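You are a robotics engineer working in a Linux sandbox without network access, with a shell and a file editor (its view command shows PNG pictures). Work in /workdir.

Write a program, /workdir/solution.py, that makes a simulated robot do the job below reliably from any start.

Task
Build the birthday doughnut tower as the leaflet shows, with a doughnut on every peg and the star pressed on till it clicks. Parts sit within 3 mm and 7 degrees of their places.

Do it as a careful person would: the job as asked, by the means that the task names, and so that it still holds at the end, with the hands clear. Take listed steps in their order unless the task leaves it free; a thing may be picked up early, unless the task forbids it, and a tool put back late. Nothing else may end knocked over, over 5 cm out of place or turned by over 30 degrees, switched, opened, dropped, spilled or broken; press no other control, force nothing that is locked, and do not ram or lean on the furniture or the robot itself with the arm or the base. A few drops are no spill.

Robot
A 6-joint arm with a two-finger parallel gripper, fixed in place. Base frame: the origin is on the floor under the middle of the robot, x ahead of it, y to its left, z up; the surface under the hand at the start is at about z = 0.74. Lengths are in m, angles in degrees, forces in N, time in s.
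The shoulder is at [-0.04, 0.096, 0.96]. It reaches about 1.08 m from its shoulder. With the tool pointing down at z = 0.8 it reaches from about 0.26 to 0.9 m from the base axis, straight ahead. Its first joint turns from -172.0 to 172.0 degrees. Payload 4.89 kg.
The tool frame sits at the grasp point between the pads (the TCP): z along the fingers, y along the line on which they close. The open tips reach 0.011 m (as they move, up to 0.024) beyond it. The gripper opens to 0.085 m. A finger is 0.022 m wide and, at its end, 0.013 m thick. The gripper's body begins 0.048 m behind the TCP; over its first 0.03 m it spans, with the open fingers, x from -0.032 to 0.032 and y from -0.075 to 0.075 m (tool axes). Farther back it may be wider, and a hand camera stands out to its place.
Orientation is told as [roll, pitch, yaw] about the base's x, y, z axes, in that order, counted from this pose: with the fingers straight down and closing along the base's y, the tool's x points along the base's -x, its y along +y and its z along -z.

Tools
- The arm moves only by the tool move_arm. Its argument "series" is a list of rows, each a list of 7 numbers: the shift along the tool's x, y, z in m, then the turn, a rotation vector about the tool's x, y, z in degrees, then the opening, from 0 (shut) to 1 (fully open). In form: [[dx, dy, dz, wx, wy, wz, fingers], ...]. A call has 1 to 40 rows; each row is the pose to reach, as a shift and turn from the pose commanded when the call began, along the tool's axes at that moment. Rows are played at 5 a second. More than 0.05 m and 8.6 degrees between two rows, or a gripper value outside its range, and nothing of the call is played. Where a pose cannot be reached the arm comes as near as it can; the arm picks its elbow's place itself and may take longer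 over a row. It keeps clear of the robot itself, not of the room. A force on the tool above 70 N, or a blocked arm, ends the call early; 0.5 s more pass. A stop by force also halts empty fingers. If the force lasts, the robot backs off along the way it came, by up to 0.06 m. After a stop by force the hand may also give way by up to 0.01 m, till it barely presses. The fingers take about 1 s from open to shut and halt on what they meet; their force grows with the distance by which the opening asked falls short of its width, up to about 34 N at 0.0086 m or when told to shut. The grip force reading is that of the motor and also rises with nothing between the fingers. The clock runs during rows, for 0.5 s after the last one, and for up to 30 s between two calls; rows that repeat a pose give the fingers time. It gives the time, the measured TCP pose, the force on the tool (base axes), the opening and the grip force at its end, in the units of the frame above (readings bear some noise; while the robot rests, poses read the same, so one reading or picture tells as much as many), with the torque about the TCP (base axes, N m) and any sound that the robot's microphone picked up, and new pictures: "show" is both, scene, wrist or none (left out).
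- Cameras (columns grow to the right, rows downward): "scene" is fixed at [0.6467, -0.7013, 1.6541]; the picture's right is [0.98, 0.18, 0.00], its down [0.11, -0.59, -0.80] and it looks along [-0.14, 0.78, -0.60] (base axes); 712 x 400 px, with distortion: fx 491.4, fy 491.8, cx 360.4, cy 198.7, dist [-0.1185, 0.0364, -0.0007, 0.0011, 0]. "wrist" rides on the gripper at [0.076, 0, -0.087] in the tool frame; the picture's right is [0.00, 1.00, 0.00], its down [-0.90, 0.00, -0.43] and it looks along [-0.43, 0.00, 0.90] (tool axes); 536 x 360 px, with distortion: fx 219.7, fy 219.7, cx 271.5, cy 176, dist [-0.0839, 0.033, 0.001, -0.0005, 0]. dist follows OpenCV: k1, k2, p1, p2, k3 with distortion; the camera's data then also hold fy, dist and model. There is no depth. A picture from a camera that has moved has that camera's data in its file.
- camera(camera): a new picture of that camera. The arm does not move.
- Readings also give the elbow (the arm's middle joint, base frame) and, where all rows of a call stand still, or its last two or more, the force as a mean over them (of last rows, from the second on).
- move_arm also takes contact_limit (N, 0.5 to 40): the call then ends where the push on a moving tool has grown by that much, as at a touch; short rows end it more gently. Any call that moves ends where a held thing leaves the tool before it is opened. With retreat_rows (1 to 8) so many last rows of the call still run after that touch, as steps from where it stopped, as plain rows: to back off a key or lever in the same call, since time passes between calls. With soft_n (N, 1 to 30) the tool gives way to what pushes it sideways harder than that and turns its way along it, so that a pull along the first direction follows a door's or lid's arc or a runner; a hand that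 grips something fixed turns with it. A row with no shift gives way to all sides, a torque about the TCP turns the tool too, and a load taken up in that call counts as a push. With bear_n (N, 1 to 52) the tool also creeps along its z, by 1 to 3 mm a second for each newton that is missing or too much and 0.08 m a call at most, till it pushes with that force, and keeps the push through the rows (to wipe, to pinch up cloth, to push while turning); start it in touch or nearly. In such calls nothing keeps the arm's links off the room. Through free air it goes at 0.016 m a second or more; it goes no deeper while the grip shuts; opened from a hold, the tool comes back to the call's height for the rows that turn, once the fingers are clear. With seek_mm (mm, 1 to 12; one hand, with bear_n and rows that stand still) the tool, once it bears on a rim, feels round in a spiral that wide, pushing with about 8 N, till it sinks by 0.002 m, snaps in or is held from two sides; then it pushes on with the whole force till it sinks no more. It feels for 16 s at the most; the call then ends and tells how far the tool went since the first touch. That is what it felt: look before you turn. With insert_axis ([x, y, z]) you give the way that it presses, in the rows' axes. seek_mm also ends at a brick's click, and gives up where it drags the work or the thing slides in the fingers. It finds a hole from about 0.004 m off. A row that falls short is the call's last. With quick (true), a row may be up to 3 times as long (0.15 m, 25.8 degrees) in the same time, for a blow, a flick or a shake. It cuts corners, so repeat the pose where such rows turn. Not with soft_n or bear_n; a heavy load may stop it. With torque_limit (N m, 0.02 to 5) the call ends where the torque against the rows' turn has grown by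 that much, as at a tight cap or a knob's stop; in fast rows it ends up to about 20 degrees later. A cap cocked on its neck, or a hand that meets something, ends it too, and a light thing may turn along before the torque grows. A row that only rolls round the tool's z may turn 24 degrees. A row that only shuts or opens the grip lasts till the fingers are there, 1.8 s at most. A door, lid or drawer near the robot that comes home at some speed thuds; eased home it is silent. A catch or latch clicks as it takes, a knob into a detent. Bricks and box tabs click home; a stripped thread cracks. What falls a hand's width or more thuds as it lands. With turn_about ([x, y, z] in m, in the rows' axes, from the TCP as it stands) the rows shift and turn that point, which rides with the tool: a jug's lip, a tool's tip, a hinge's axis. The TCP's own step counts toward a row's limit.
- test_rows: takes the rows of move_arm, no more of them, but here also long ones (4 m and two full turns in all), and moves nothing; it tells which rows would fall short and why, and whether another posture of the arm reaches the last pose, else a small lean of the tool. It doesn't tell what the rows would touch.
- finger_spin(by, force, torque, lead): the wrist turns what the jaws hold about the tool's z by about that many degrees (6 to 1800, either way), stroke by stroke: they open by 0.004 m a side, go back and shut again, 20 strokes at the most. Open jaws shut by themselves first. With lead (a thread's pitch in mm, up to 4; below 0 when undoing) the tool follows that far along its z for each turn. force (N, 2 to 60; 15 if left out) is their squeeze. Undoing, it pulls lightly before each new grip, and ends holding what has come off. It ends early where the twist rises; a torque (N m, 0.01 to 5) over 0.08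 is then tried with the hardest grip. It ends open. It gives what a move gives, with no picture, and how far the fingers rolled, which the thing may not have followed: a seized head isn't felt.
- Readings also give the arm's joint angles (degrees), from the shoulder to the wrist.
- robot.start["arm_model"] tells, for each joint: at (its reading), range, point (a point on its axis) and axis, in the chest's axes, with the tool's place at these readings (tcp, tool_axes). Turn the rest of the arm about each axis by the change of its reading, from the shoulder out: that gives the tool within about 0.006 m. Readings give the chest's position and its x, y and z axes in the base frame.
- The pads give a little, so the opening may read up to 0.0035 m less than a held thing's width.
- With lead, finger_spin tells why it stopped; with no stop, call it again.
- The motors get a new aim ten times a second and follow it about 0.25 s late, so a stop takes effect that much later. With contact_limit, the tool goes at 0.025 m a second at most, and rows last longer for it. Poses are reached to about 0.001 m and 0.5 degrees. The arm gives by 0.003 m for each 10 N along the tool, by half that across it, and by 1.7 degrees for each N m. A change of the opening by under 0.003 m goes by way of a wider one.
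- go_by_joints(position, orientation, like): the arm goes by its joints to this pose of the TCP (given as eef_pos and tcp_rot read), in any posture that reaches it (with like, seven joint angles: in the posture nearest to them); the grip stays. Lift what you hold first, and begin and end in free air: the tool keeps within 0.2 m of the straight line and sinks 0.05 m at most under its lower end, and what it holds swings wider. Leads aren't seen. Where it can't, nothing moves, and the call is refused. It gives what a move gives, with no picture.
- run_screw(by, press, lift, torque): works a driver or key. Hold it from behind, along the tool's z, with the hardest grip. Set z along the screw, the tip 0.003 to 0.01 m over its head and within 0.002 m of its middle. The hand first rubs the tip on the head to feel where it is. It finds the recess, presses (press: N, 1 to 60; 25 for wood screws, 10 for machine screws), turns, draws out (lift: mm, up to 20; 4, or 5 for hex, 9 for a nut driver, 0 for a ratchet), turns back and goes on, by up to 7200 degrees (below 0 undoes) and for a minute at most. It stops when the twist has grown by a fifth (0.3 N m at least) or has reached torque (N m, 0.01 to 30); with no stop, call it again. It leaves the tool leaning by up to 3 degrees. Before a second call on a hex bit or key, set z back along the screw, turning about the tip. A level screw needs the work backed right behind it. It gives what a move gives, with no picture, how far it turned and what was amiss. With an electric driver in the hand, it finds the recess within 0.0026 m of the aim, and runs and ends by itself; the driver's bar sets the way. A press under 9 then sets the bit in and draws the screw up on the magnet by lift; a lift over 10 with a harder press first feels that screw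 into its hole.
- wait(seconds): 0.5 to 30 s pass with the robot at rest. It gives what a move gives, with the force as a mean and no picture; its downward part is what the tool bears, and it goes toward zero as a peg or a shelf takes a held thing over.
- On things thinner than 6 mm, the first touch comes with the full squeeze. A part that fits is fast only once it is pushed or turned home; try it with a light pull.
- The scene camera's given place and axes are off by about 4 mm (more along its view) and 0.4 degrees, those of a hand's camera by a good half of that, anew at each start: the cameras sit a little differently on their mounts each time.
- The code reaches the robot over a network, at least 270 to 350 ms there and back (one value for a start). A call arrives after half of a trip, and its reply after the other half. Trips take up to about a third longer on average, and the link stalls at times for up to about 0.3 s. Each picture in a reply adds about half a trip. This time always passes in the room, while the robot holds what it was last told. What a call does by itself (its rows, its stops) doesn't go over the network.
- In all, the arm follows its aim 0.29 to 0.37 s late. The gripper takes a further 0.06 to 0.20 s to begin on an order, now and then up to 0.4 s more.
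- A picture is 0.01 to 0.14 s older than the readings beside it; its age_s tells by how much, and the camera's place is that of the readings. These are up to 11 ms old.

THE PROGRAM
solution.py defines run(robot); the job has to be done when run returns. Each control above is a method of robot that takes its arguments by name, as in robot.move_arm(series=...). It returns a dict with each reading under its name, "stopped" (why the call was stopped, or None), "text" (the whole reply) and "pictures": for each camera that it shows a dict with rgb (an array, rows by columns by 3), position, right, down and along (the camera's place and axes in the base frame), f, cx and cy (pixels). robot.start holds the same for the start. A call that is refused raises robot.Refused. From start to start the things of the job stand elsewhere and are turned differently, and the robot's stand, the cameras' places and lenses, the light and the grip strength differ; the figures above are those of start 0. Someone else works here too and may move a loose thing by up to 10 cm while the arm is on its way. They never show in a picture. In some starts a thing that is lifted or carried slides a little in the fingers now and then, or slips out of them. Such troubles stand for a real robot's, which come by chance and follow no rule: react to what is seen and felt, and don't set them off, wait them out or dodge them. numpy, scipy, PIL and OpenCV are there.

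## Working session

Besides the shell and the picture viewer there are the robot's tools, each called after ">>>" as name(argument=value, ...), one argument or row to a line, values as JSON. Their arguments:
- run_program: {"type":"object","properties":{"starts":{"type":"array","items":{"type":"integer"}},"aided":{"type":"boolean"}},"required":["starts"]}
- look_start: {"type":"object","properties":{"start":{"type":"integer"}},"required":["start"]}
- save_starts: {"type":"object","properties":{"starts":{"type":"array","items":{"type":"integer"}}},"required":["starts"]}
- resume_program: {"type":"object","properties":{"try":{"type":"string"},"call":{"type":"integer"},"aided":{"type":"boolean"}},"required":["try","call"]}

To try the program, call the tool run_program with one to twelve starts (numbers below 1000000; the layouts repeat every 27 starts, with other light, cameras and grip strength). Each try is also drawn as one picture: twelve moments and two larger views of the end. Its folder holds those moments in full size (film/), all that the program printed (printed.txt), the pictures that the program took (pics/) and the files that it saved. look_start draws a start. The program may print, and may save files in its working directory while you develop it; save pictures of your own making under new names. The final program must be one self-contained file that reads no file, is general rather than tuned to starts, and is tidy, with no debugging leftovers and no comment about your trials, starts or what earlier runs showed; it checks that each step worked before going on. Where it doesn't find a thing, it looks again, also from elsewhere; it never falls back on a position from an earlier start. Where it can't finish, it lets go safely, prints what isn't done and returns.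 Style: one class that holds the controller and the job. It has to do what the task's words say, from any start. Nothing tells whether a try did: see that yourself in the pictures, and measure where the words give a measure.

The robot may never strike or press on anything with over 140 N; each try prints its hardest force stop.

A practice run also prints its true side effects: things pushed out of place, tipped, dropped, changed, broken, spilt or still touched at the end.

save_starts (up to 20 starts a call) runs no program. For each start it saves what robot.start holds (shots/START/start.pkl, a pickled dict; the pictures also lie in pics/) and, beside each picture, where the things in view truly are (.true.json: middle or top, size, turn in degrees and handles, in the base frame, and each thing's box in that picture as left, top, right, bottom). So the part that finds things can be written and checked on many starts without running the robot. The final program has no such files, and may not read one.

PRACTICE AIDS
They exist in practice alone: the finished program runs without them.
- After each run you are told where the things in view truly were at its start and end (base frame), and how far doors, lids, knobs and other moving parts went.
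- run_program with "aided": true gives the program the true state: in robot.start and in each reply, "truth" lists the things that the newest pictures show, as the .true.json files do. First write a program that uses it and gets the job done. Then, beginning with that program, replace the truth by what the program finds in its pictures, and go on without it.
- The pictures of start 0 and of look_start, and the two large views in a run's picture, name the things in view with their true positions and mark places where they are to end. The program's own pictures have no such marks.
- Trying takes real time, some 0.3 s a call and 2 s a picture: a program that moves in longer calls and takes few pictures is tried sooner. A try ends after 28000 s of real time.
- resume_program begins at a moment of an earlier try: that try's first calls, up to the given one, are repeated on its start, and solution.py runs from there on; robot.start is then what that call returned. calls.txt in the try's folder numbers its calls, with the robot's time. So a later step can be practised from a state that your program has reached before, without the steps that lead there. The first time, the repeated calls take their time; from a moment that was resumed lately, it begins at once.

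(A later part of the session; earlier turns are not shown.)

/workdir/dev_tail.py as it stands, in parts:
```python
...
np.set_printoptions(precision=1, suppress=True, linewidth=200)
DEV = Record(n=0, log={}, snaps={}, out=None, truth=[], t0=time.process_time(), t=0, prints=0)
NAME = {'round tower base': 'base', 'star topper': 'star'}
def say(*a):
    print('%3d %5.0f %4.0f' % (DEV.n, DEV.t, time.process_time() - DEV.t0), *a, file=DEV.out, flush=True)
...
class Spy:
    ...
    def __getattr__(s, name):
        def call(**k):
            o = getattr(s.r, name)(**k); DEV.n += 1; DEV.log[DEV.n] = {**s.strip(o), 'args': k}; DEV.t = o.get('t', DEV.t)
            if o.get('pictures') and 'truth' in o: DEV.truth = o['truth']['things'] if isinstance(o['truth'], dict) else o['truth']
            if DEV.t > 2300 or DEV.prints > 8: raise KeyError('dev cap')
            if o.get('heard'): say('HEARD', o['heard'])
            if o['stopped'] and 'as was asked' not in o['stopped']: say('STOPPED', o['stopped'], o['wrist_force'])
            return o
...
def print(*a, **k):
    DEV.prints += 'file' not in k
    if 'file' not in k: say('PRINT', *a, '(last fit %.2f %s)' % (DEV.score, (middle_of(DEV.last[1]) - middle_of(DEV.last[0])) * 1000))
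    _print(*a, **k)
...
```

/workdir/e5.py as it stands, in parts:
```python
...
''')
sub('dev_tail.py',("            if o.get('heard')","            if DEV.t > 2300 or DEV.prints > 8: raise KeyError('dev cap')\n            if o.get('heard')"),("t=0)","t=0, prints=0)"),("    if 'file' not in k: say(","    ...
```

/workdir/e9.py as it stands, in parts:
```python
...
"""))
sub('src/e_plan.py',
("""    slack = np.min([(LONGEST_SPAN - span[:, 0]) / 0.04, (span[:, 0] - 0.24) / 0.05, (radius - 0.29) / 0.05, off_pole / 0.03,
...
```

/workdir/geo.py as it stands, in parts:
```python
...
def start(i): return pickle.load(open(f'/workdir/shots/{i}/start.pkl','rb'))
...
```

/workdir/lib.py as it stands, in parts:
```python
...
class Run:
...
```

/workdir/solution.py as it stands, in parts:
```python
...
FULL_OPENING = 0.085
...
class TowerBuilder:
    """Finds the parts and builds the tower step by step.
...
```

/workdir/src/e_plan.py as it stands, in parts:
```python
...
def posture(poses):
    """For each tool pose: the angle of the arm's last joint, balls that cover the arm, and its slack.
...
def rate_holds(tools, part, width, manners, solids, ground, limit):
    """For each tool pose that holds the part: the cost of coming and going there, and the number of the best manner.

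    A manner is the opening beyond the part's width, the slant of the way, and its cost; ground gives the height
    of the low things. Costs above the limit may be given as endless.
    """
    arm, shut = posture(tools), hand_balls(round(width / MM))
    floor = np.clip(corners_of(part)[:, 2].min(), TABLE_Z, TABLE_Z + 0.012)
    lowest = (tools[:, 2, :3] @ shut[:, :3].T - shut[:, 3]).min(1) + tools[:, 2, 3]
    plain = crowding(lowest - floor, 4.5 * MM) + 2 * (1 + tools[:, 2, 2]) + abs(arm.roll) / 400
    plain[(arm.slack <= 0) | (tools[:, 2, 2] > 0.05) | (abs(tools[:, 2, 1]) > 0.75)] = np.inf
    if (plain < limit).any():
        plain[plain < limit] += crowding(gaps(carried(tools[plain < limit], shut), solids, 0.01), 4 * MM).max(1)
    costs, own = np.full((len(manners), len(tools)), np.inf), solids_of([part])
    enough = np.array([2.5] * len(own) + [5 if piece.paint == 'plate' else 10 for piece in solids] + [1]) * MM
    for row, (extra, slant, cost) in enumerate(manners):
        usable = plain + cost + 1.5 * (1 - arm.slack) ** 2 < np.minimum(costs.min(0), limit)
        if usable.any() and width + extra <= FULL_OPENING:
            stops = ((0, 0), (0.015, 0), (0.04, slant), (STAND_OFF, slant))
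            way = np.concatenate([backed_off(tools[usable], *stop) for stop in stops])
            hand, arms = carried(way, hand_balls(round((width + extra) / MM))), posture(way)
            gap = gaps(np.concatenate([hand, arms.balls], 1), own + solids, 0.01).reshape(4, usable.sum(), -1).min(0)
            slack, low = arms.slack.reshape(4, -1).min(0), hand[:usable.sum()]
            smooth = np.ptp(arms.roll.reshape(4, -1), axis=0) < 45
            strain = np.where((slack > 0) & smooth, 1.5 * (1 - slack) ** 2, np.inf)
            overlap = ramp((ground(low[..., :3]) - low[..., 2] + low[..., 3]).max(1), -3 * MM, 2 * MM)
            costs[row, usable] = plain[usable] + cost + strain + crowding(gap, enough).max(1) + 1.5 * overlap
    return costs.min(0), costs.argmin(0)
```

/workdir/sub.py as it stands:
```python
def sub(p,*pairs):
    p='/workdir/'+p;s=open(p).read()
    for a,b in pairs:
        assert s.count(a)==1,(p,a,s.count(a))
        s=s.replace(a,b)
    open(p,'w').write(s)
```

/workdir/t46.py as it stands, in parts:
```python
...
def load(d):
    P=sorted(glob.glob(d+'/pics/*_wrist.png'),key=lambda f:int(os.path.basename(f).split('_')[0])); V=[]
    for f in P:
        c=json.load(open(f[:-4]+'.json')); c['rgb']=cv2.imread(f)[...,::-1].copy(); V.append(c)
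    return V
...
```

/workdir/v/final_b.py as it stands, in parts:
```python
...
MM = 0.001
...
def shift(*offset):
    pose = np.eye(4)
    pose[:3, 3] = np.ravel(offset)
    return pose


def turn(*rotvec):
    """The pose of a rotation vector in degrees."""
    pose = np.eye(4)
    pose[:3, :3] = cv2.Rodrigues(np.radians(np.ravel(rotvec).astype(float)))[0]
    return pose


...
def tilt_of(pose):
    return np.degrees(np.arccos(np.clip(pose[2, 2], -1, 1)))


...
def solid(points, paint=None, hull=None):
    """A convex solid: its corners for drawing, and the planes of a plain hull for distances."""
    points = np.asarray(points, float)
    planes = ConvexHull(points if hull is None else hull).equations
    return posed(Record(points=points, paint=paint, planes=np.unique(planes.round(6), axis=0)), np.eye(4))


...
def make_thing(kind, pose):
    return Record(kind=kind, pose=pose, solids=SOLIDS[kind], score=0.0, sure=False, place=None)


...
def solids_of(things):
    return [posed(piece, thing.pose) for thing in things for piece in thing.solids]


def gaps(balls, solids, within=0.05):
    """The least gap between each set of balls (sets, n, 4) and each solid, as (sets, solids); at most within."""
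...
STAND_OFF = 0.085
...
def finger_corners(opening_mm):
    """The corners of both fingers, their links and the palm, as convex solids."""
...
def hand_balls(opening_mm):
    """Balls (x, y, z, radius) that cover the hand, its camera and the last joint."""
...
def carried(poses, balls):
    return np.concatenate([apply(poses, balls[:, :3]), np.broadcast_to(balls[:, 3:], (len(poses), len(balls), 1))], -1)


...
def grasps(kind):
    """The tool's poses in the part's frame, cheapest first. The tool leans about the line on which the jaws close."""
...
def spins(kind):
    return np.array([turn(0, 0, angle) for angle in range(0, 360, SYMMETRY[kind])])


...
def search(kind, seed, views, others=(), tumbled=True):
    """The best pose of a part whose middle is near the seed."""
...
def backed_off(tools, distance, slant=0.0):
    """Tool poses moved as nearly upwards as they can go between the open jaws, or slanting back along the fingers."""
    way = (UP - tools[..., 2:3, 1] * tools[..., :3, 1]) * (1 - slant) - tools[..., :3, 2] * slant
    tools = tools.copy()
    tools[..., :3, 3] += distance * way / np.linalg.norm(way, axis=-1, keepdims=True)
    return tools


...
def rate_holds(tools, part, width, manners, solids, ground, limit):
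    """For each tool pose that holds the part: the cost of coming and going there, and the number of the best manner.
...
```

View /workdir/runs/022_start8104/film.png

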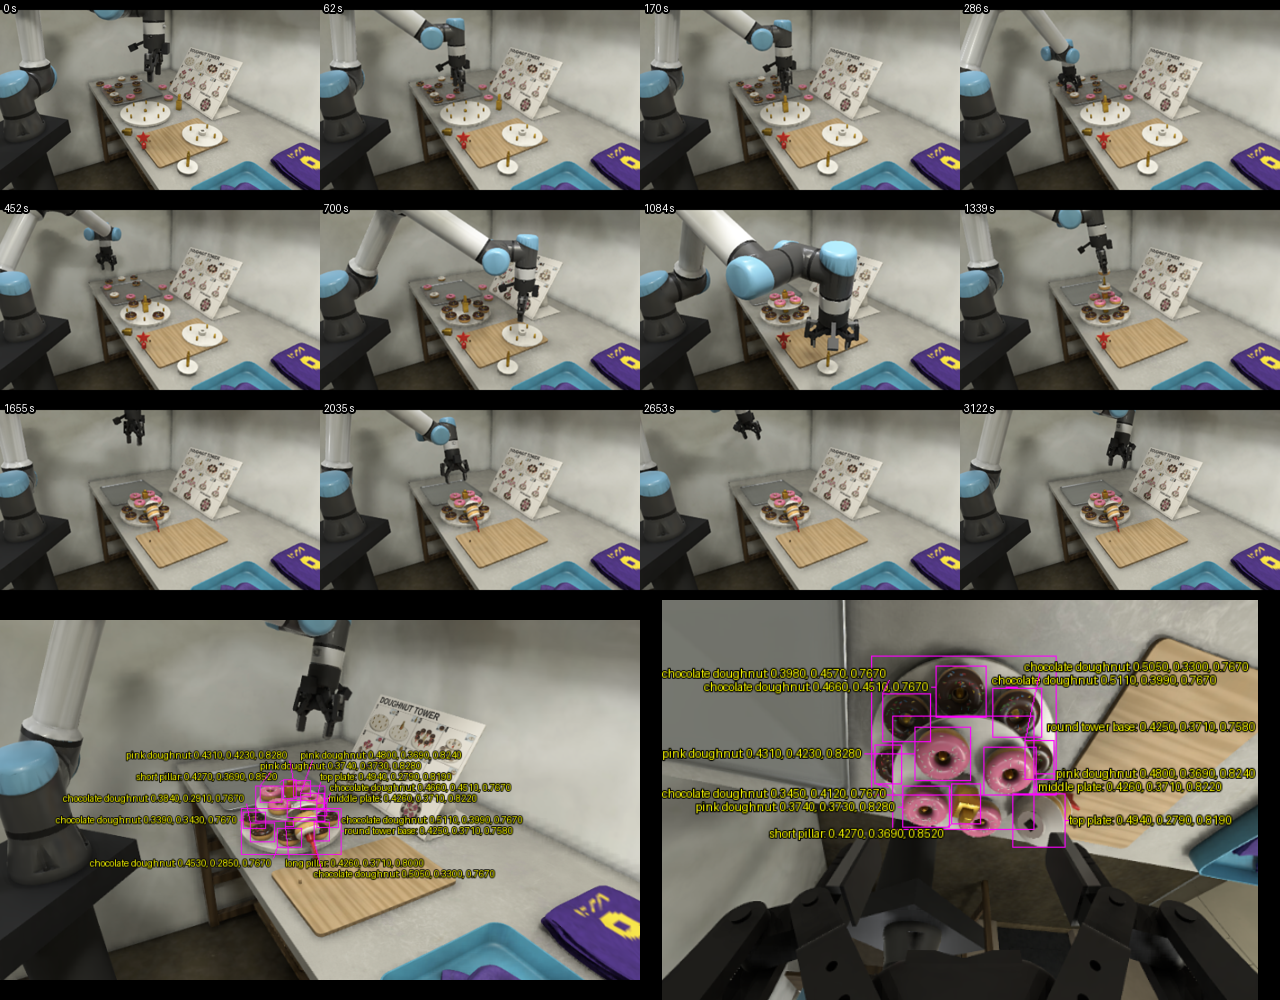

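```bash
cd /workdir; ls runs/022_start8104; wc -l runs/022_start8104/calls.txt; sed -n '470,640p' runs/022_start8104/calls.txt | cut -c1-170
```

```text
calls.txt
film
film.png
pics
printed.txt
solution.py
996 runs/022_start8104/calls.txt
470 1380.7 s move_arm
471 1382.1 s move_arm
472 1387.8 s move_arm
473 1389.2 s move_arm
474 1395.0 s move_arm
475 1396.4 s move_arm
476 1405.8 s move_arm
477 1407.2 s move_arm
478 1409.2 s move_arm
479 1413.0 s move_arm
480 1414.6 s move_arm
481 1416.6 s move_arm
482 1418.0 s move_arm
483 1421.6 s move_arm
484 1426.1 s move_arm
485 1427.5 s move_arm
486 1432.5 s move_arm
487 1433.8 s move_arm
488 1439.3 s move_arm
489 1440.7 s move_arm
490 1456.6 s move_arm
491 1459.3 s move_arm
492 1460.7 s move_arm
493 1462.7 s move_arm
494 1466.2 s move_arm
495 1467.8 s move_arm
496 1469.8 s move_arm
497 1471.2 s move_arm
498 1480.0 s move_arm
499 1484.4 s move_arm
500 1485.8 s move_arm
501 1487.9 s move_arm
502 1492.2 s move_arm
503 1493.7 s move_arm
504 1495.7 s move_arm
505 1497.5 s move_arm
506 1499.5 s move_arm
507 1501.0 s move_arm
508 1510.4 s move_arm
509 1512.0 s move_arm
510 1517.7 s move_arm
511 1519.0 s move_arm
512 1524.7 s move_arm
513 1526.1 s move_arm
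514 1531.4 s move_arm
515 1532.7 s move_arm
516 1537.5 s move_arm
517 1538.8 s move_arm
518 1543.5 s move_arm
519 1544.9 s move_arm
520 1558.5 s move_arm
521 1559.8 s move_arm
522 1563.5 s move_arm
523 1564.9 s move_arm
524 1568.3 s move_arm
525 1569.8 s move_arm
526 1573.3 s move_arm
527 1574.7 s move_arm
528 1578.1 s move_arm
529 1579.5 s move_arm
530 1583.5 s move_arm
531 1584.9 s move_arm
532 1588.8 s move_arm
533 1590.1 s move_arm
534 1594.3 s move_arm
535 1595.7 s move_arm
536 1599.7 s move_arm
537 1601.2 s move_arm
538 1611.3 s move_arm
539 1612.7 s move_arm
540 1617.4 s move_arm
541 1618.8 s move_arm
542 1623.5 s move_arm
543 1624.9 s move_arm
544 1629.5 s move_arm
545 1630.9 s move_arm
546 1644.4 s move_arm
547 1645.8 s move_arm
548 1649.6 s move_arm
549 1651.0 s move_arm
550 1654.7 s move_arm
551 1656.1 s move_arm
552 1659.8 s move_arm
553 1661.4 s move_arm
554 1664.2 s move_arm
555 1665.6 s move_arm
556 1669.5 s move_arm
557 1670.8 s move_arm
558 1674.8 s move_arm
559 1676.2 s move_arm
560 1680.1 s move_arm
561 1681.5 s move_arm
562 1691.5 s move_arm
563 1692.9 s move_arm
564 1697.6 s move_arm
565 1699.0 s move_arm
566 1703.7 s move_arm
567 1705.1 s move_arm
568 1709.9 s move_arm
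569 1711.3 s move_arm
570 1722.5 s move_arm
571 1723.8 s move_arm
572 1727.5 s move_arm
573 1728.9 s move_arm
574 1732.4 s move_arm
575 1733.8 s move_arm
576 1737.2 s move_arm
577 1738.6 s move_arm
578 1742.0 s move_arm
579 1743.4 s move_arm
580 1747.6 s move_arm
581 1749.0 s move_arm
582 1752.9 s move_arm
583 1754.3 s move_arm
584 1758.4 s move_arm
585 1759.8 s move_arm
586 1764.0 s move_arm
587 1765.3 s move_arm
588 1775.0 s move_arm
589 1776.4 s move_arm
590 1781.1 s move_arm
591 1782.5 s move_arm
592 1787.2 s move_arm
593 1788.6 s move_arm
594 1793.3 s move_arm
595 1794.7 s move_arm
596 1809.5 s move_arm
597 1810.9 s move_arm
598 1814.6 s move_arm
599 1815.9 s move_arm
600 1819.6 s move_arm
601 1820.9 s move_arm
602 1824.7 s move_arm
603 1826.1 s move_arm
604 1828.9 s move_arm
605 1830.3 s move_arm
606 1834.2 s move_arm
607 1835.6 s move_arm
608 1839.4 s move_arm
609 1840.8 s move_arm
610 1844.7 s move_arm
611 1846.0 s move_arm
612 1856.3 s move_arm
613 1857.7 s move_arm
614 1862.4 s move_arm
615 1863.7 s move_arm
616 1868.4 s move_arm
617 1869.8 s move_arm
618 1874.5 s move_arm
619 1875.9 s move_arm
620 1889.0 s move_arm
621 1890.6 s move_arm
622 1894.4 s move_arm
623 1895.9 s move_arm
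624 1899.3 s move_arm
625 1900.7 s move_arm
626 1904.2 s move_arm
627 1905.6 s move_arm
628 1909.2 s move_arm
629 1910.6 s move_arm
630 1914.7 s move_arm
631 1916.1 s move_arm
632 1920.0 s move_arm
633 1921.3 s move_arm
634 1925.5 s move_arm
635 1926.9 s move_arm
636 1931.0 s move_arm
637 1932.4 s move_arm
638 1942.7 s move_arm
639 1944.1 s move_arm
640 1948.8 s move_arm
```

```bash
cd /workdir; sed -n '425,470p' runs/022_start8104/calls.txt | awk '{printf "%s:%s ",$1,$2}'; echo; ls runs/022_start8104/pics | grep wrist.png | sort -n | sed -n '140,200p' | tr '\n' ' '; cat runs/022_start8104/pics/150_wrist.json; ls runs/022_start8104/film
```

```text
425:1244.6 426:1248.1 427:1250.4 428:1252.4 429:1253.8 430:1259.3 431:1262.9 432:1264.3 433:1266.3 434:1272.0 435:1273.4 436:1274.8 437:1276.6 438:1278.4 439:1280.4 440:1281.8 441:1288.3 442:1289.8 443:1295.5 444:1296.8 445:1302.5 446:1303.9 447:1311.5 448:1312.8 449:1314.7 450:1318.3 451:1320.5 452:1322.6 453:1324.0 454:1332.5 455:1339.3 456:1340.7 457:1342.7 458:1346.9 459:1348.3 460:1349.6 461:1351.4 462:1353.4 463:1354.7 464:1360.3 465:1361.7 466:1367.3 467:1368.7 468:1374.5 469:1375.9 470:1380.7 
497_wrist.png 499_wrist.png 501_wrist.png 506_wrist.png 510_wrist.png 517_wrist.png 519_wrist.png 521_wrist.png 523_wrist.png 525_wrist.png 527_wrist.png 529_wrist.png 531_wrist.png 537_wrist.png 540_wrist.png 542_wrist.png 544_wrist.png 547_wrist.png 552_wrist.png 555_wrist.png 563_wrist.png 565_wrist.png 567_wrist.png 569_wrist.png 571_wrist.png 573_wrist.png 575_wrist.png 577_wrist.png 579_wrist.png 582_wrist.png 584_wrist.png 586_wrist.png 588_wrist.png 590_wrist.png 592_wrist.png 594_wrist.png 596_wrist.png 598_wrist.png 600_wrist.png 602_wrist.png 604_wrist.png 606_wrist.png 609_wrist.png 611_wrist.png 613_wrist.png 615_wrist.png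 617_wrist.png 619_wrist.png 621_wrist.png 623_wrist.png 625_wrist.png 627_wrist.png 629_wrist.png 631_wrist.png 633_wrist.png 635_wrist.png 638_wrist.png 640_wrist.png 642_wrist.png 644_wrist.png 646_wrist.png 00_0s.png
01_62s.png
02_170s.png
03_286s.png
04_452s.png
05_700s.png
06_1084s.png
07_1339s.png
08_1655s.png
09_2035s.png
10_2653s.png
11_3122s.pngcat: runs/022_start8104/pics/150_wrist.json: No such file or directory
```

```bash
cd /workdir; cat > t51.py <<'E'
# sheet of wrist pictures number a..b (file numbers) of a run
import glob,sys,os,json,cv2,numpy as np
d,a,b=sys.argv[1],int(sys.argv[2]),int(sys.argv[3]); T=[]
for f in sorted(glob.glob('runs/%s/pics/*_wrist.png'%d),key=lambda f:int(os.path.basename(f).split('_')[0])):
    n=int(os.path.basename(f).split('_')[0])
    if a<=n<=b:
        j=json.load(open(f[:-4]+'.json')); im=cv2.imread(f)[30:330,98:438]; im=cv2.resize(im,None,fx=1.1,fy=1.1); cv2.putText(im,str(n),(4,20),0,.7,(0,255,0),2); T.append(im); print(n,np.round(j['position'],3),np.round(j['along'],2),j.get('t'))
T+=[T[0]*0]*(-len(T)%4)
cv2.imwrite('v/a.png',np.vstack([np.hstack(T[i:i+4]) for i in range(0,len(T),4)]))
E
python t51.py 022_start8104 495 570
```

```text
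495 [0.366 0.477 1.034] [ 0.33 -0.56 -0.76] None
497 [0.363 0.318 1.061] [ 0.33  0.28 -0.9 ] None
499 [0.521 0.292 1.034] [-0.5   0.42 -0.76] None
501 [0.073 0.719 0.93 ] [ 0.04  0.54 -0.84] None
506 [0.074 0.721 0.87 ] [ 0.04  0.54 -0.84] None
510 [0.348 0.327 1.053] [ 0.47  0.27 -0.84] None
517 [0.347 0.325 1.092] [ 0.47  0.27 -0.84] None
519 [0.364 0.477 1.057] [ 0.33 -0.56 -0.76] None
521 [0.364 0.319 1.084] [ 0.33  0.28 -0.9 ] None
523 [0.52  0.292 1.057] [-0.5   0.41 -0.76] None
525 [ 0.54  -0.02   0.937] [-0.11  0.64 -0.76] None
527 [0.431 0.108 0.965] [ 0.43 -0.   -0.9 ] None
529 [0.537 0.235 0.938] [-0.11 -0.64 -0.76] None
531 [0.444 0.083 0.98 ] [ 0.41  0.14 -0.9 ] None
537 [0.444 0.083 0.92 ] [ 0.41  0.14 -0.9 ] None
540 [0.359 0.204 1.004] [ 0.41  0.15 -0.9 ] None
542 [0.432 0.025 0.912] [ 0.14  0.81 -0.56] None
544 [0.577 0.205 1.003] [-0.41  0.14 -0.9 ] None
547 [0.406 0.251 0.926] [ 0.52 -0.42 -0.74] None
552 [0.399 0.24  0.865] [ 0.52 -0.42 -0.74] None
555 [0.506 0.438 1.062] [-0.68 -0.59 -0.43] None
563 [0.506 0.44  1.096] [-0.68 -0.59 -0.43] None
565 [0.362 0.482 1.116] [ 0.33 -0.56 -0.76] None
567 [0.36  0.315 1.144] [ 0.33  0.28 -0.9 ] None
569 [0.526 0.287 1.116] [-0.5   0.42 -0.76] None
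```

View /workdir/v/a.png

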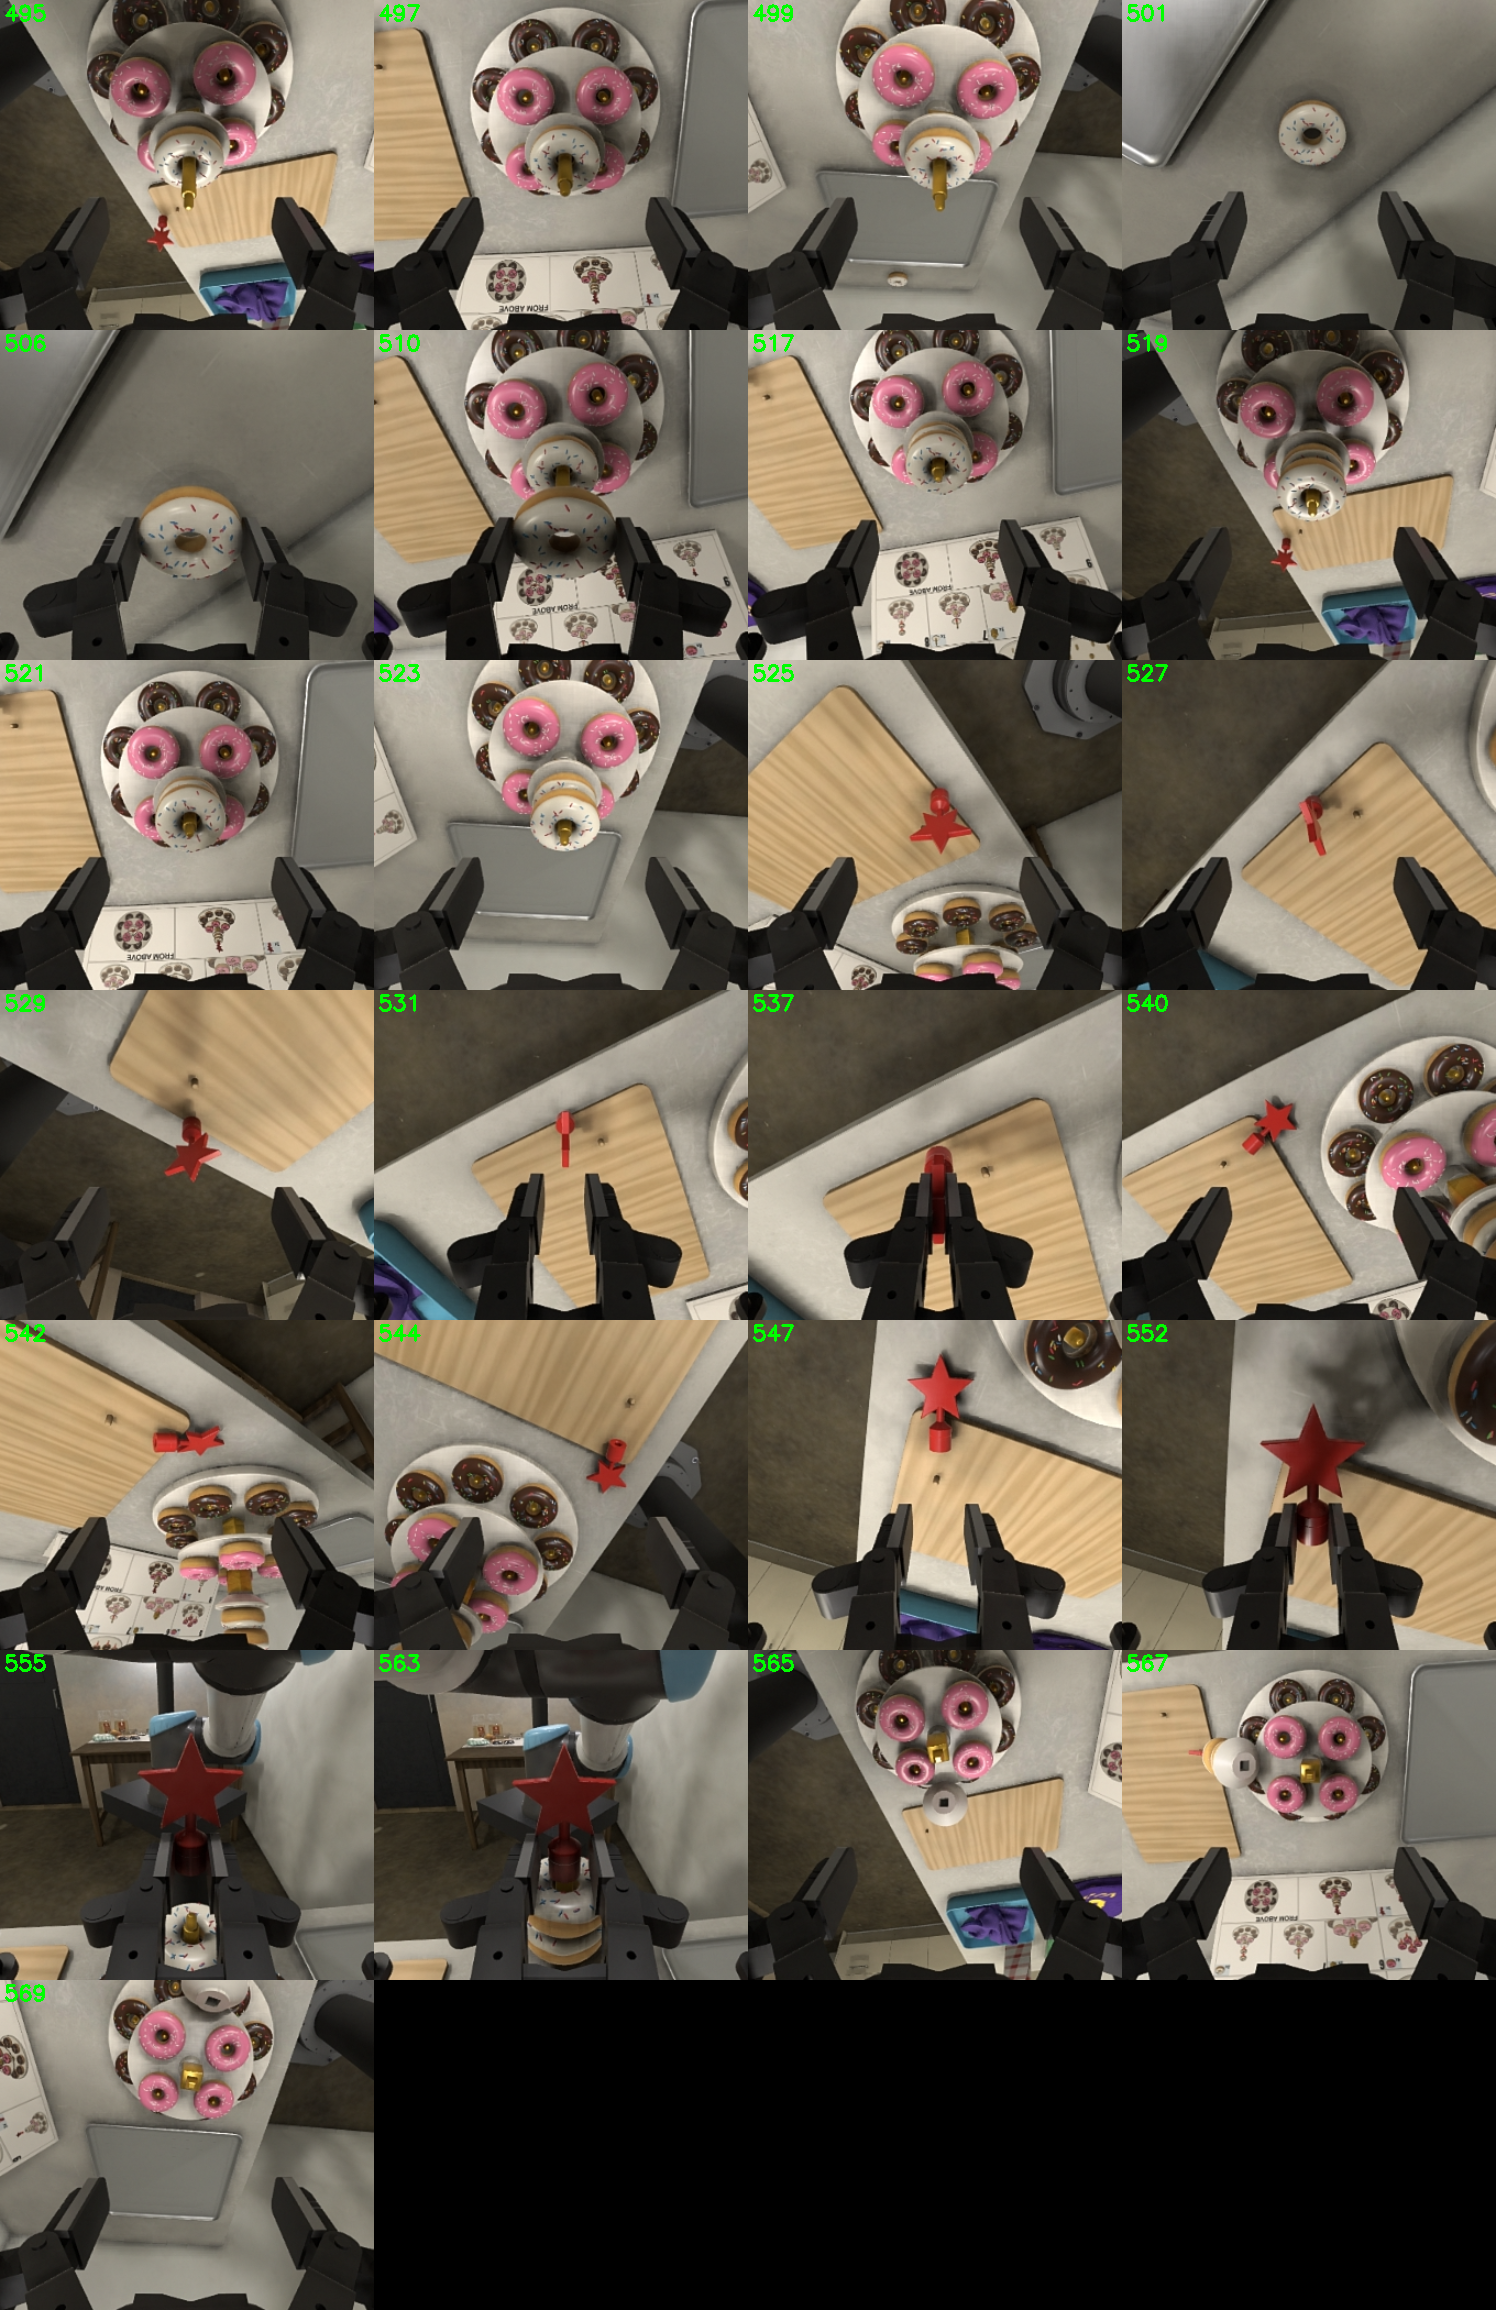

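```bash
cd /workdir; grep -h "plan star" runs/*/dev.txt | grep -v "w 6/" | cut -c1-150; cat t38.py; cat > t52.py <<'E'
from lib import *
# exact sweep check of each grasp and releasing manner for an upright part, against the planner's verdict
for kind in ('star','top plate','long pillar','short pillar','middle plate','pink'):
    thing=make_thing(kind,shift(.425,.371,.93)@turn(0,0,-50)); own=solids_of([thing]); bad=[]; n=0
    pts=np.vstack([w@p.points for p in own for w in [np.random.default_rng(0).dirichlet(np.full(len(p.points),.15),600)]]+[p.points for p in own])
    for g in grasps(kind):
        tools=thing.pose@spins(kind)@g.pose
        for m in ((9*MM,0,0),(6*MM,0,0),(42*MM,0,0)):
            c,_=rate_holds(tools,thing,g.width,[m],[],lambda p:p[...,2]*0,np.inf)
            if np.isfinite(c.min()):
                n+=1; T=tools[c.argmin()]; F=[solid(x) for x in finger_corners(round((g.width+m[0])/MM))]
                way=np.array([backed_off(T,d) for d in np.arange(0,.085,.001)])
                gap=gaps(carried(np.linalg.inv(way),np.pad(pts,((0,0),(0,1)))),F).min()
                if gap<.0005: bad.append((round(g.width*1e3),round(180-tilt_of(T)),round(m[0]*1e3),round(gap*1e3,1),round(c.min()+g.cost,1)))
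    print(kind,n,'accepted,',len(bad),'collide',bad[:14])
E
python t52.py
```

```text
517  1406   78 plan star [438.4 176.  753.4] cost 4.0+0.9+5.0 w 18/29/60 tilts 17 90 tcp [-5.2 19.2 11. ]
 55   195   55 plan star [632.6 339.9 758.3] NONE
 55   195   55 plan star [632.6 339.9 758.3] cost 3.9+1.7+0.6 w 18/34/27 tilts 6 21 tcp [ 0.  20.5 11.3]
632  1754  108 plan star [212.9 617.2 751.3] cost 4.0+1.9+3.6 w 18/29/27 tilts 8 90 tcp [ 0.  19.9 11. ]
720  2144  164 plan star [654.3 291.2 760.8] cost 3.5+1.5+4.5 w 18/34/60 tilts 8 75 tcp [ -0.  -19.2  16.2]
736  2200  166 plan star [653.4 284.8 760.1] cost 3.4+2.5+3.8 w 18/34/60 tilts 15 60 tcp [ -5.1 -19.1  16.6]
835  2489  175 plan star [247.7 602.2 751.5] cost 3.9+2.7+5.5 w 18/34/60 tilts 22 75 tcp [ -0.  -20.5  11.3]
940  2804  185 plan star [308.4 543.2 751.5] cost 3.9+2.5+5.5 w 18/34/60 tilts 22 75 tcp [ -0.  -20.5  11.3]
1059  3185  195 plan star [306.6 551.2 751.6] cost 3.9+3.5+5.5 w 18/34/60 tilts 22 75 tcp [ -0.  -20.5  11.3]
1176  3547  205 plan star [307.8 545.1 751.6] cost 3.9+4.4+5.5 w 18/34/60 tilts 21 75 tcp [ -0.  -20.5  11.3]
1203  3390  172 plan star [313.5 541.1 763.6] cost 2.9+0.9+3.1 w 18/34/60 tilts 29 45 tcp [ -0.  -17.6  21.5]
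1211  3421  176 plan star [313.4 541.  763.2] cost 2.9+1.2+3.1 w 18/34/60 tilts 29 45 tcp [ -0.  -17.6  21.5]
1265  3575  181 plan star [327.2 547.4 751.6] cost 3.9+2.3+5.2 w 18/34/60 tilts 22 75 tcp [ -0.  -20.5  11.3]
1284  3632  183 plan star [327.2 547.2 751.6] cost 3.7+3.6+4.4 w 18/34/60 tilts 29 68 tcp [ -0.  -20.3  14. ]
 53   186   46 plan star [632.8 340.  758.5] NONE
 53   186   46 plan star [632.8 340.  758.5] cost 3.9+1.7+0.6 w 18/34/27 tilts 6 21 tcp [ 0.  20.5 11.3]
452  1252   75 plan star [615.  202.3 757.2] cost 3.9+3.4+5.9 w 18/34/60 tilts 22 75 tcp [ -0.  -20.5  11.3]
501  1403   79 plan star [642.5 116.8 756.9] cost 3.9+2.4+5.9 w 18/34/60 tilts 22 75 tcp [ -0.  -20.5  11.3]
551  1563   84 plan star [640.5 117.3 757. ] cost 3.9+3.3+5.9 w 18/34/60 tilts 22 75 tcp [ -0.  -20.5  11.3]
601  1724   88 plan star [642.5 117.3 757.1] cost 3.7+4.1+4.4 w 18/34/60 tilts 29 68 tcp [ -0.  -20.3  14. ]
454  1324  114 plan star [597.4 375.6 754.5] cost 3.8+2.1+5.4 w 18/34/60 tilts 9 75 tcp [ -5.5 -20.4  15.7]
 53   188   74 plan star [631.7 338.8 756.9] NONE
 53   188   76 plan star [631.7 338.8 756.9] cost 3.6+0.7+1.1 w 18/34/27 tilts 33 51 tcp [ -0.  -20.4  21.4]
457  1276  113 plan star [610.2 202.6 756.5] cost 3.4+2.0+2.9 w 18/34/60 tilts 59 38 tcp [ -0.  -18.5  23.9]
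478  1362   90 plan star [597.3 374.7 755. ] cost 3.8+2.1+5.4 w 18/34/60 tilts 10 75 tcp [ -5.5 -20.4  15.7]
 53   179   42 plan star [632.3 339.5 757. ] NONE
 53   179   43 plan star [632.3 339.5 757. ] cost 3.5+1.2+0.8 w 18/34/27 tilts 25 44 tcp [ 0.  20.4 19.4]
485  1353   83 plan star [613.2 201.9 756.4] cost 3.4+3.0+2.9 w 18/34/60 tilts 59 38 tcp [ -0.  -18.5  23.9]
471  1371  139 plan star [597.  375.5 755.6] cost 3.8+2.0+4.8 w 18/34/60 tilts 9 75 tcp [ -5.5 -20.4  15.7]
 53   197  104 plan star [631.2 338.5 757.5] NONE
 53   197  106 plan star [631.2 338.5 757.5] cost 3.9+0.7+0.6 w 18/34/27 tilts 26 44 tcp [ 0.  22.  18.6]
493  1417  154 plan star [609.9 201.3 755.9] cost 3.4+3.7+2.9 w 18/34/60 tilts 59 38 tcp [ -0.  -18.5  23.9]
486  1357  116 plan star [597.4 374.9 755. ] cost 3.8+2.0+5.4 w 18/34/60 tilts 9 75 tcp [ -5.5 -20.4  15.7]
from lib import *
import re
rng=np.random.default_rng(int(sys.argv[1])); bad=[]; T0=time.time()
def play(self,poses,opening=None,**k):
    self.opening=opening or self.opening; self.command=self.tool=poses[-1]; return {'stopped':None}
TowerBuilder.play=play; TowerBuilder.look=lambda s:None
_travel=TowerBuilder.reach
def travel(self,goal,opening=None):
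    self.last_goal=(goal,opening); ok=_travel(self,goal,opening)
    if not ok: print('unreached',flush=True)
    return ok
TowerBuilder.reach=travel
stats={}
def attempt(label,f,info):
    stats.setdefault(label,[0,0])[1]+=1
    try: f(); return True
    except RuntimeError as e:
        stats[label][0]+=1; print(label,e,info,flush=True); pickle.dump((vars(b),getattr(b,'last_goal',None)),open('v/fail_%s_%d.pkl'%(sys.argv[1],sum(s[0] for s in stats.values())),'wb')); return False
runs=sorted(glob.glob('runs/01[57]_start*')); cases=[]
for d in runs:
    for l in open(d+'/dev.txt'):
        m=re.match(r' *(\d+) +\d+ +\d+ plan ([a-z ]+) \[(.*?)\]',l)
        if m and not d.endswith('start25'): cases.append((d[5:],int(m[1]),m[2],np.array(m[3].split(),float)/1000))
R={}
for i in rng.permutation(len(cases)):
    if time.time()-T0>float(sys.argv[2]): break
    name,n,kind,at=cases[i]; r=R[name]=R.get(name) or Run(name)
    n=max(k for k in r.snaps if k<=n); b=r.builder(n); c=[t for t in b.loose(kind) if np.linalg.norm(middle_of(t)-at)<.02]
    if not c or tilt_of(c[0].pose)>30 or b.held: continue
    t=c[0]; b.tier=[0] if kind=='white' and not any(x.kind==kind and x.place==0 for x in b.things) else list(range(len(STEPS[kind][1])))
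    if gap_between(t,b.room)>.049 and rng.random()<.6: continue
    G=b.goals(kind)[0]
    if not G: continue
    best=None
    for _ in range(12):
        pose=shift(heading(rng.uniform(0,360))*rng.uniform(.04,.1))@upright(t.pose)@turn(0,0,rng.uniform(-30,30))
        c=corners_of(moved(t,pose)); pose=shift(0,0,min(b.ground(c).max(),.749)-c[:,2].min())@pose
        if gap_between(moved(t,pose),b.obstacles(but=t))>.01 and apply(np.linalg.inv(b.table),c)[:,0].min()>0:
            g=gap_between(moved(t,pose),b.room)+rng.uniform(0,.03)
            if best is None or g<best[0]: best=(g,pose)
    if not best: continue
    t.pose=best[1]
    info='%s %d %s %s reach %.2f gap leaflet %.0f wall %.0f things %.0f'%(name,n,kind,(middle_of(t)*1000).round(),np.hypot(*(middle_of(t)-SHOULDER)[:2]),*(1000*gap_between(t,x) for x in (b.room[:1],b.room[-3:],solids_of(b.others(t)))))
    if not attempt('look',lambda:b.look_at(middle_of(t)),info): continue
    p=b.plan(t,G,SWEEP.get(kind,0)); stats.setdefault('plan',[0,0])[1]+=1
    if not p:
        G=b.resting_places(t,0); p=b.plan(t,G); stats['plan'][0]+=not p; print('plan','aside' if p else 'NONE',info,flush=True)
        if not p: continue
    so=backed_off(p.pick.tool,STAND_OFF,p.pick.slant)
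    if not attempt('standoff',lambda:b.travel(so,p.pick.opening),info): continue
    attempt('back',lambda:b.look_at(middle_of(t)),info)
    b.things=b.others(t); b.held=moved(t,np.linalg.inv(p.grasp.pose)); b.width=b.held.width=p.grasp.width
    b.command=b.tool=so if p.pick.slant else shift(0,0,.025)@p.pick.tool
    attempt('carry',lambda:b.travel(shift(0,0,(ENTRY[kind]+LONG_SLIDE.get(kind,0)+10)*MM)@p.put.tool),info)
print(stats)
star 417 accepted, 1 collide [(18, 90, 9, np.float64(-6.8), np.float64(7.4))]
top plate 628 accepted, 0 collide []
long pillar 878 accepted, 0 collide []
short pillar 645 accepted, 0 collide []
middle plate 374 accepted, 0 collide []
pink 280 accepted, 0 collide []
```

```bash
cd /workdir; python - <<'E'
from sub import sub
sub('src/e_plan.py',
("""            stops = ((0, 0), (0.015, 0), (0.04, slant), (STAND_OFF, slant))
            way = np.concatenate([backed_off(tools[usable], *stop) for stop in stops])
            hand, arms = carried(way, hand_balls(round((width + extra) / MM))), posture(way)
            gap = gaps(np.concatenate([hand, arms.balls], 1), own + solids, 0.01).reshape(4, usable.sum(), -1).min(0)
            slack, low = arms.slack.reshape(4, -1).min(0), hand[:usable.sum()]
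            smooth = np.ptp(arms.roll.reshape(4, -1), axis=0) < 45
""","""            way = np.concatenate([backed_off(tools[usable], stop, slant * (stop > 0.015)) for stop in stops])
            hand, arms = carried(way, hand_balls(round((width + extra) / MM))), posture(way)
            gap = gaps(np.concatenate([hand, arms.balls], 1), own + solids, 0.01)
            gap, low = gap.reshape(len(stops), usable.sum(), -1).min(0), hand[:usable.sum()]
            slack = arms.slack.reshape(len(stops), -1).min(0)
            smooth = np.ptp(arms.roll.reshape(len(stops), -1), axis=0) < 45
"""),
("""    for row, (extra, slant, cost) in enumerate(manners):
""","""    stops = np.linspace(0, STAND_OFF, 13)
    for row, (extra, slant, cost) in enumerate(manners):
"""))
E
cat > t52.py <<'E'
from lib import *
# exact sweep check of each grasp and releasing manner for an upright part, against the planner's verdict
rng=np.random.default_rng(1)
for kind,reps in (('star',8),('top plate',1),('short pillar',1)):
    thing=make_thing(kind,shift(.425,.371,.93)@turn(0,0,-50)); own=solids_of([thing]); bad=[]; n=0
    pts=np.vstack([w@p.points for p in own for w in [rng.dirichlet(np.full(len(p.points),.15),300)]]+[p.points for p in own])
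    for g in grasps(kind):
      for rep in range(reps):
        tools=thing.pose@spins(kind)@g.pose@(shift(rng.normal(0,.003),0,rng.normal(0,.002))@turn(0,rng.normal(0,3),0) if rep else np.eye(4))
        for m in ((9*MM,0,0),(6*MM,0,0),(42*MM,0,0)):
            c,_=rate_holds(tools,thing,g.width,[m],[],lambda p:p[...,2]*0,np.inf)
            if np.isfinite(c.min()):
                n+=1; T=tools[c.argmin()]; F=[solid(x) for x in finger_corners(round((g.width+m[0])/MM))]
                way=np.array([backed_off(T,d) for d in np.arange(0,.085,.002)])
                gap=gaps(carried(np.linalg.inv(way),np.pad(pts,((0,0),(0,1)))),F,.003).min()
                if gap<.0005: bad.append((round(g.width*1e3),round(180-tilt_of(T)),round(m[0]*1e3),round(float(gap)*1e3,1),round(float(c.min()+g.cost),1)))
    print(kind,n,'accepted,',len(bad),'collide',bad[:24],flush=True)
E
time python t52.py; nproc
```

```text
star 3336 accepted, 0 collide []
top plate 628 accepted, 0 collide []
short pillar 645 accepted, 0 collide []
2
real	2m4.615s
user	1m39.040s
sys	0m25.612s
```

```bash
cd /workdir; cat > t53.py <<'E'
from lib import *
import re
for d in sorted(glob.glob('runs/0*_start*')):
    if not os.path.exists(d+'/dev.pkl') or d<'runs/012': continue
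    L=[l for l in open(d+'/dev.txt') if 'slipped out' in l and 'PRINT' in l]
    if not L: continue
    try: r=Run(d[5:])
    except Exception as e: continue
    base=r.state['things'][0].pose[:3,3]
    for l in L:
        n=int(l.split()[0]); o=r.log[n]; k=n
        while k>0 and not (len(r.log[k]['args']['series'])==1 and r.log[k]['grip_force']>5): k-=1
        p,q=np.array(o['eef_pos']),np.array(r.log[k]['eef_pos'])
        print(d[5:],re.search('the (.*) slipped',l)[1],'calls after grip',n-k,'dt %.1f'%(o['t']-r.log[k]['t']),'from pick %.0f up %.0f'%(np.hypot(*(p-q)[:2])*1e3,(p-q)[2]*1e3),'to tower %.0f'%(np.hypot(*(p-base)[:2])*1e3),(o['stopped'] or '')[:18],len(o['args']['series']))
E
python t53.py
```

```text
012_start11 long pillar calls after grip 3 dt 8.1 from pick 305 up 42 to tower 0 stopped in row 17: 17
014_start14 long pillar calls after grip 3 dt 8.9 from pick 453 up 54 to tower 4  21
014_start14 long pillar calls after grip 3 dt 9.9 from pick 6 up 63 to tower 1 stopped in row 26: 31
014_start15 chocolate calls after grip 1 dt 2.5 from pick 0 up 25 to tower 436 stopped in row 5:  5
017_start52 white calls after grip 3 dt 5.9 from pick 2 up 86 to tower 287 stopped in row 8:  24
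018_start47 middle plate calls after grip 1 dt 2.4 from pick 1 up 26 to tower 301 stopped in row 5:  5
018_start47 top plate calls after grip 3 dt 7.8 from pick 64 up 139 to tower 195 stopped in row 12: 24
018_start90 top plate calls after grip 3 dt 8.1 from pick 298 up 153 to tower 92 stopped in row 16: 20
021_start2706 pink calls after grip 3 dt 6.5 from pick 32 up 92 to tower 293 stopped in row 9:  23
021_start2710 short pillar calls after grip 3 dt 6.6 from pick 18 up 91 to tower 461 stopped in row 9:  28
021_start2710 short pillar calls after grip 3 dt 7.9 from pick 161 up 113 to tower 320 stopped in row 15: 33
021_start2721 middle plate calls after grip 3 dt 7.5 from pick 220 up 144 to tower 68 stopped in row 15: 20
021_start2726 long pillar calls after grip 3 dt 10.7 from pick 324 up 70 to tower 6 stopped in row 28: 28
```

```bash
cd /workdir; cat > stress_tail.py <<'E'

# ================================================================ STRESS (dev only): lets parts fall on purpose
CHANCE = {'star': (1, .25), 'top plate': (.55,), 'short pillar': (.55,), 'long pillar': (.4,), 'middle plate': (.4,), 'white': (.35, .35), 'pink': (.2,) * 4, 'chocolate': (.1,) * 8}
DEV.cap, DEV.most, DEV.carries, DEV.rng, DEV.open_at = 4200, 22, {}, None, None
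_play = TowerBuilder.play
def play(self, poses, opening=None, **options):
    if DEV.rng is None: DEV.rng = np.random.default_rng(int(abs(np.sum(self.robot.start['eef_pos']) * 1e4 + self.robot.start['pictures']['wrist']['f'] * 1e3)))
    if self.held and len(poses) > 9 and not options:
        kind = self.held.kind; i = DEV.carries[kind] = DEV.carries.get(kind, -1) + 1
        if i < len(CHANCE[kind]) and DEV.rng.random() < CHANCE[kind][i]:
            k = int(DEV.rng.integers(0, len(poses))); a = max(k - 5, 0)
            if a: _play(self, poses[:a])
            self.held, DEV.open_at, DEV.wide = None, k - a, self.width + .008
            _play(self, poses[a:k + 3]); DEV.open_at = None
            _play(self, [self.command])
            say('DROPPED', kind, 'row', k, len(poses), self.tool[:3, 3] * 1000, 'to tower %.0f' % (np.hypot(*(self.tool - self.things[0].pose)[:2, 3]) * 1000))
            self.trouble_at = self.tool[:3, 3]
            raise RuntimeError(f'the {kind} slipped out of the fingers')
    return _play(self, poses, opening, **options)
TowerBuilder.play = play
E
python - <<'E'
from sub import sub
sub('dev_tail.py',
("t=0, prints=0)","t=0, prints=0, cap=2300, most=8, open_at=None)"),
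("if DEV.t > 2300 or DEV.prints > 8:","if DEV.t > DEV.cap or DEV.prints > DEV.most:"),
("""        def call(**k):
""","""        def call(**k):
            if DEV.open_at is not None:
                for row in k['series'][DEV.open_at:]: row[6] = DEV.wide / FULL_OPENING
"""))
E
cat > mk.sh <<'E'
#!/bin/bash
cd /workdir
cat src/[a-f]_*.py > solution.py
[ "$1" != final ] && cat dev_tail.py >> solution.py
[ "$1" = stress ] && cat stress_tail.py >> solution.py
python -m py_compile solution.py && wc -l solution.py
E
./mk.sh stress
```

```text
1754 solution.py
```

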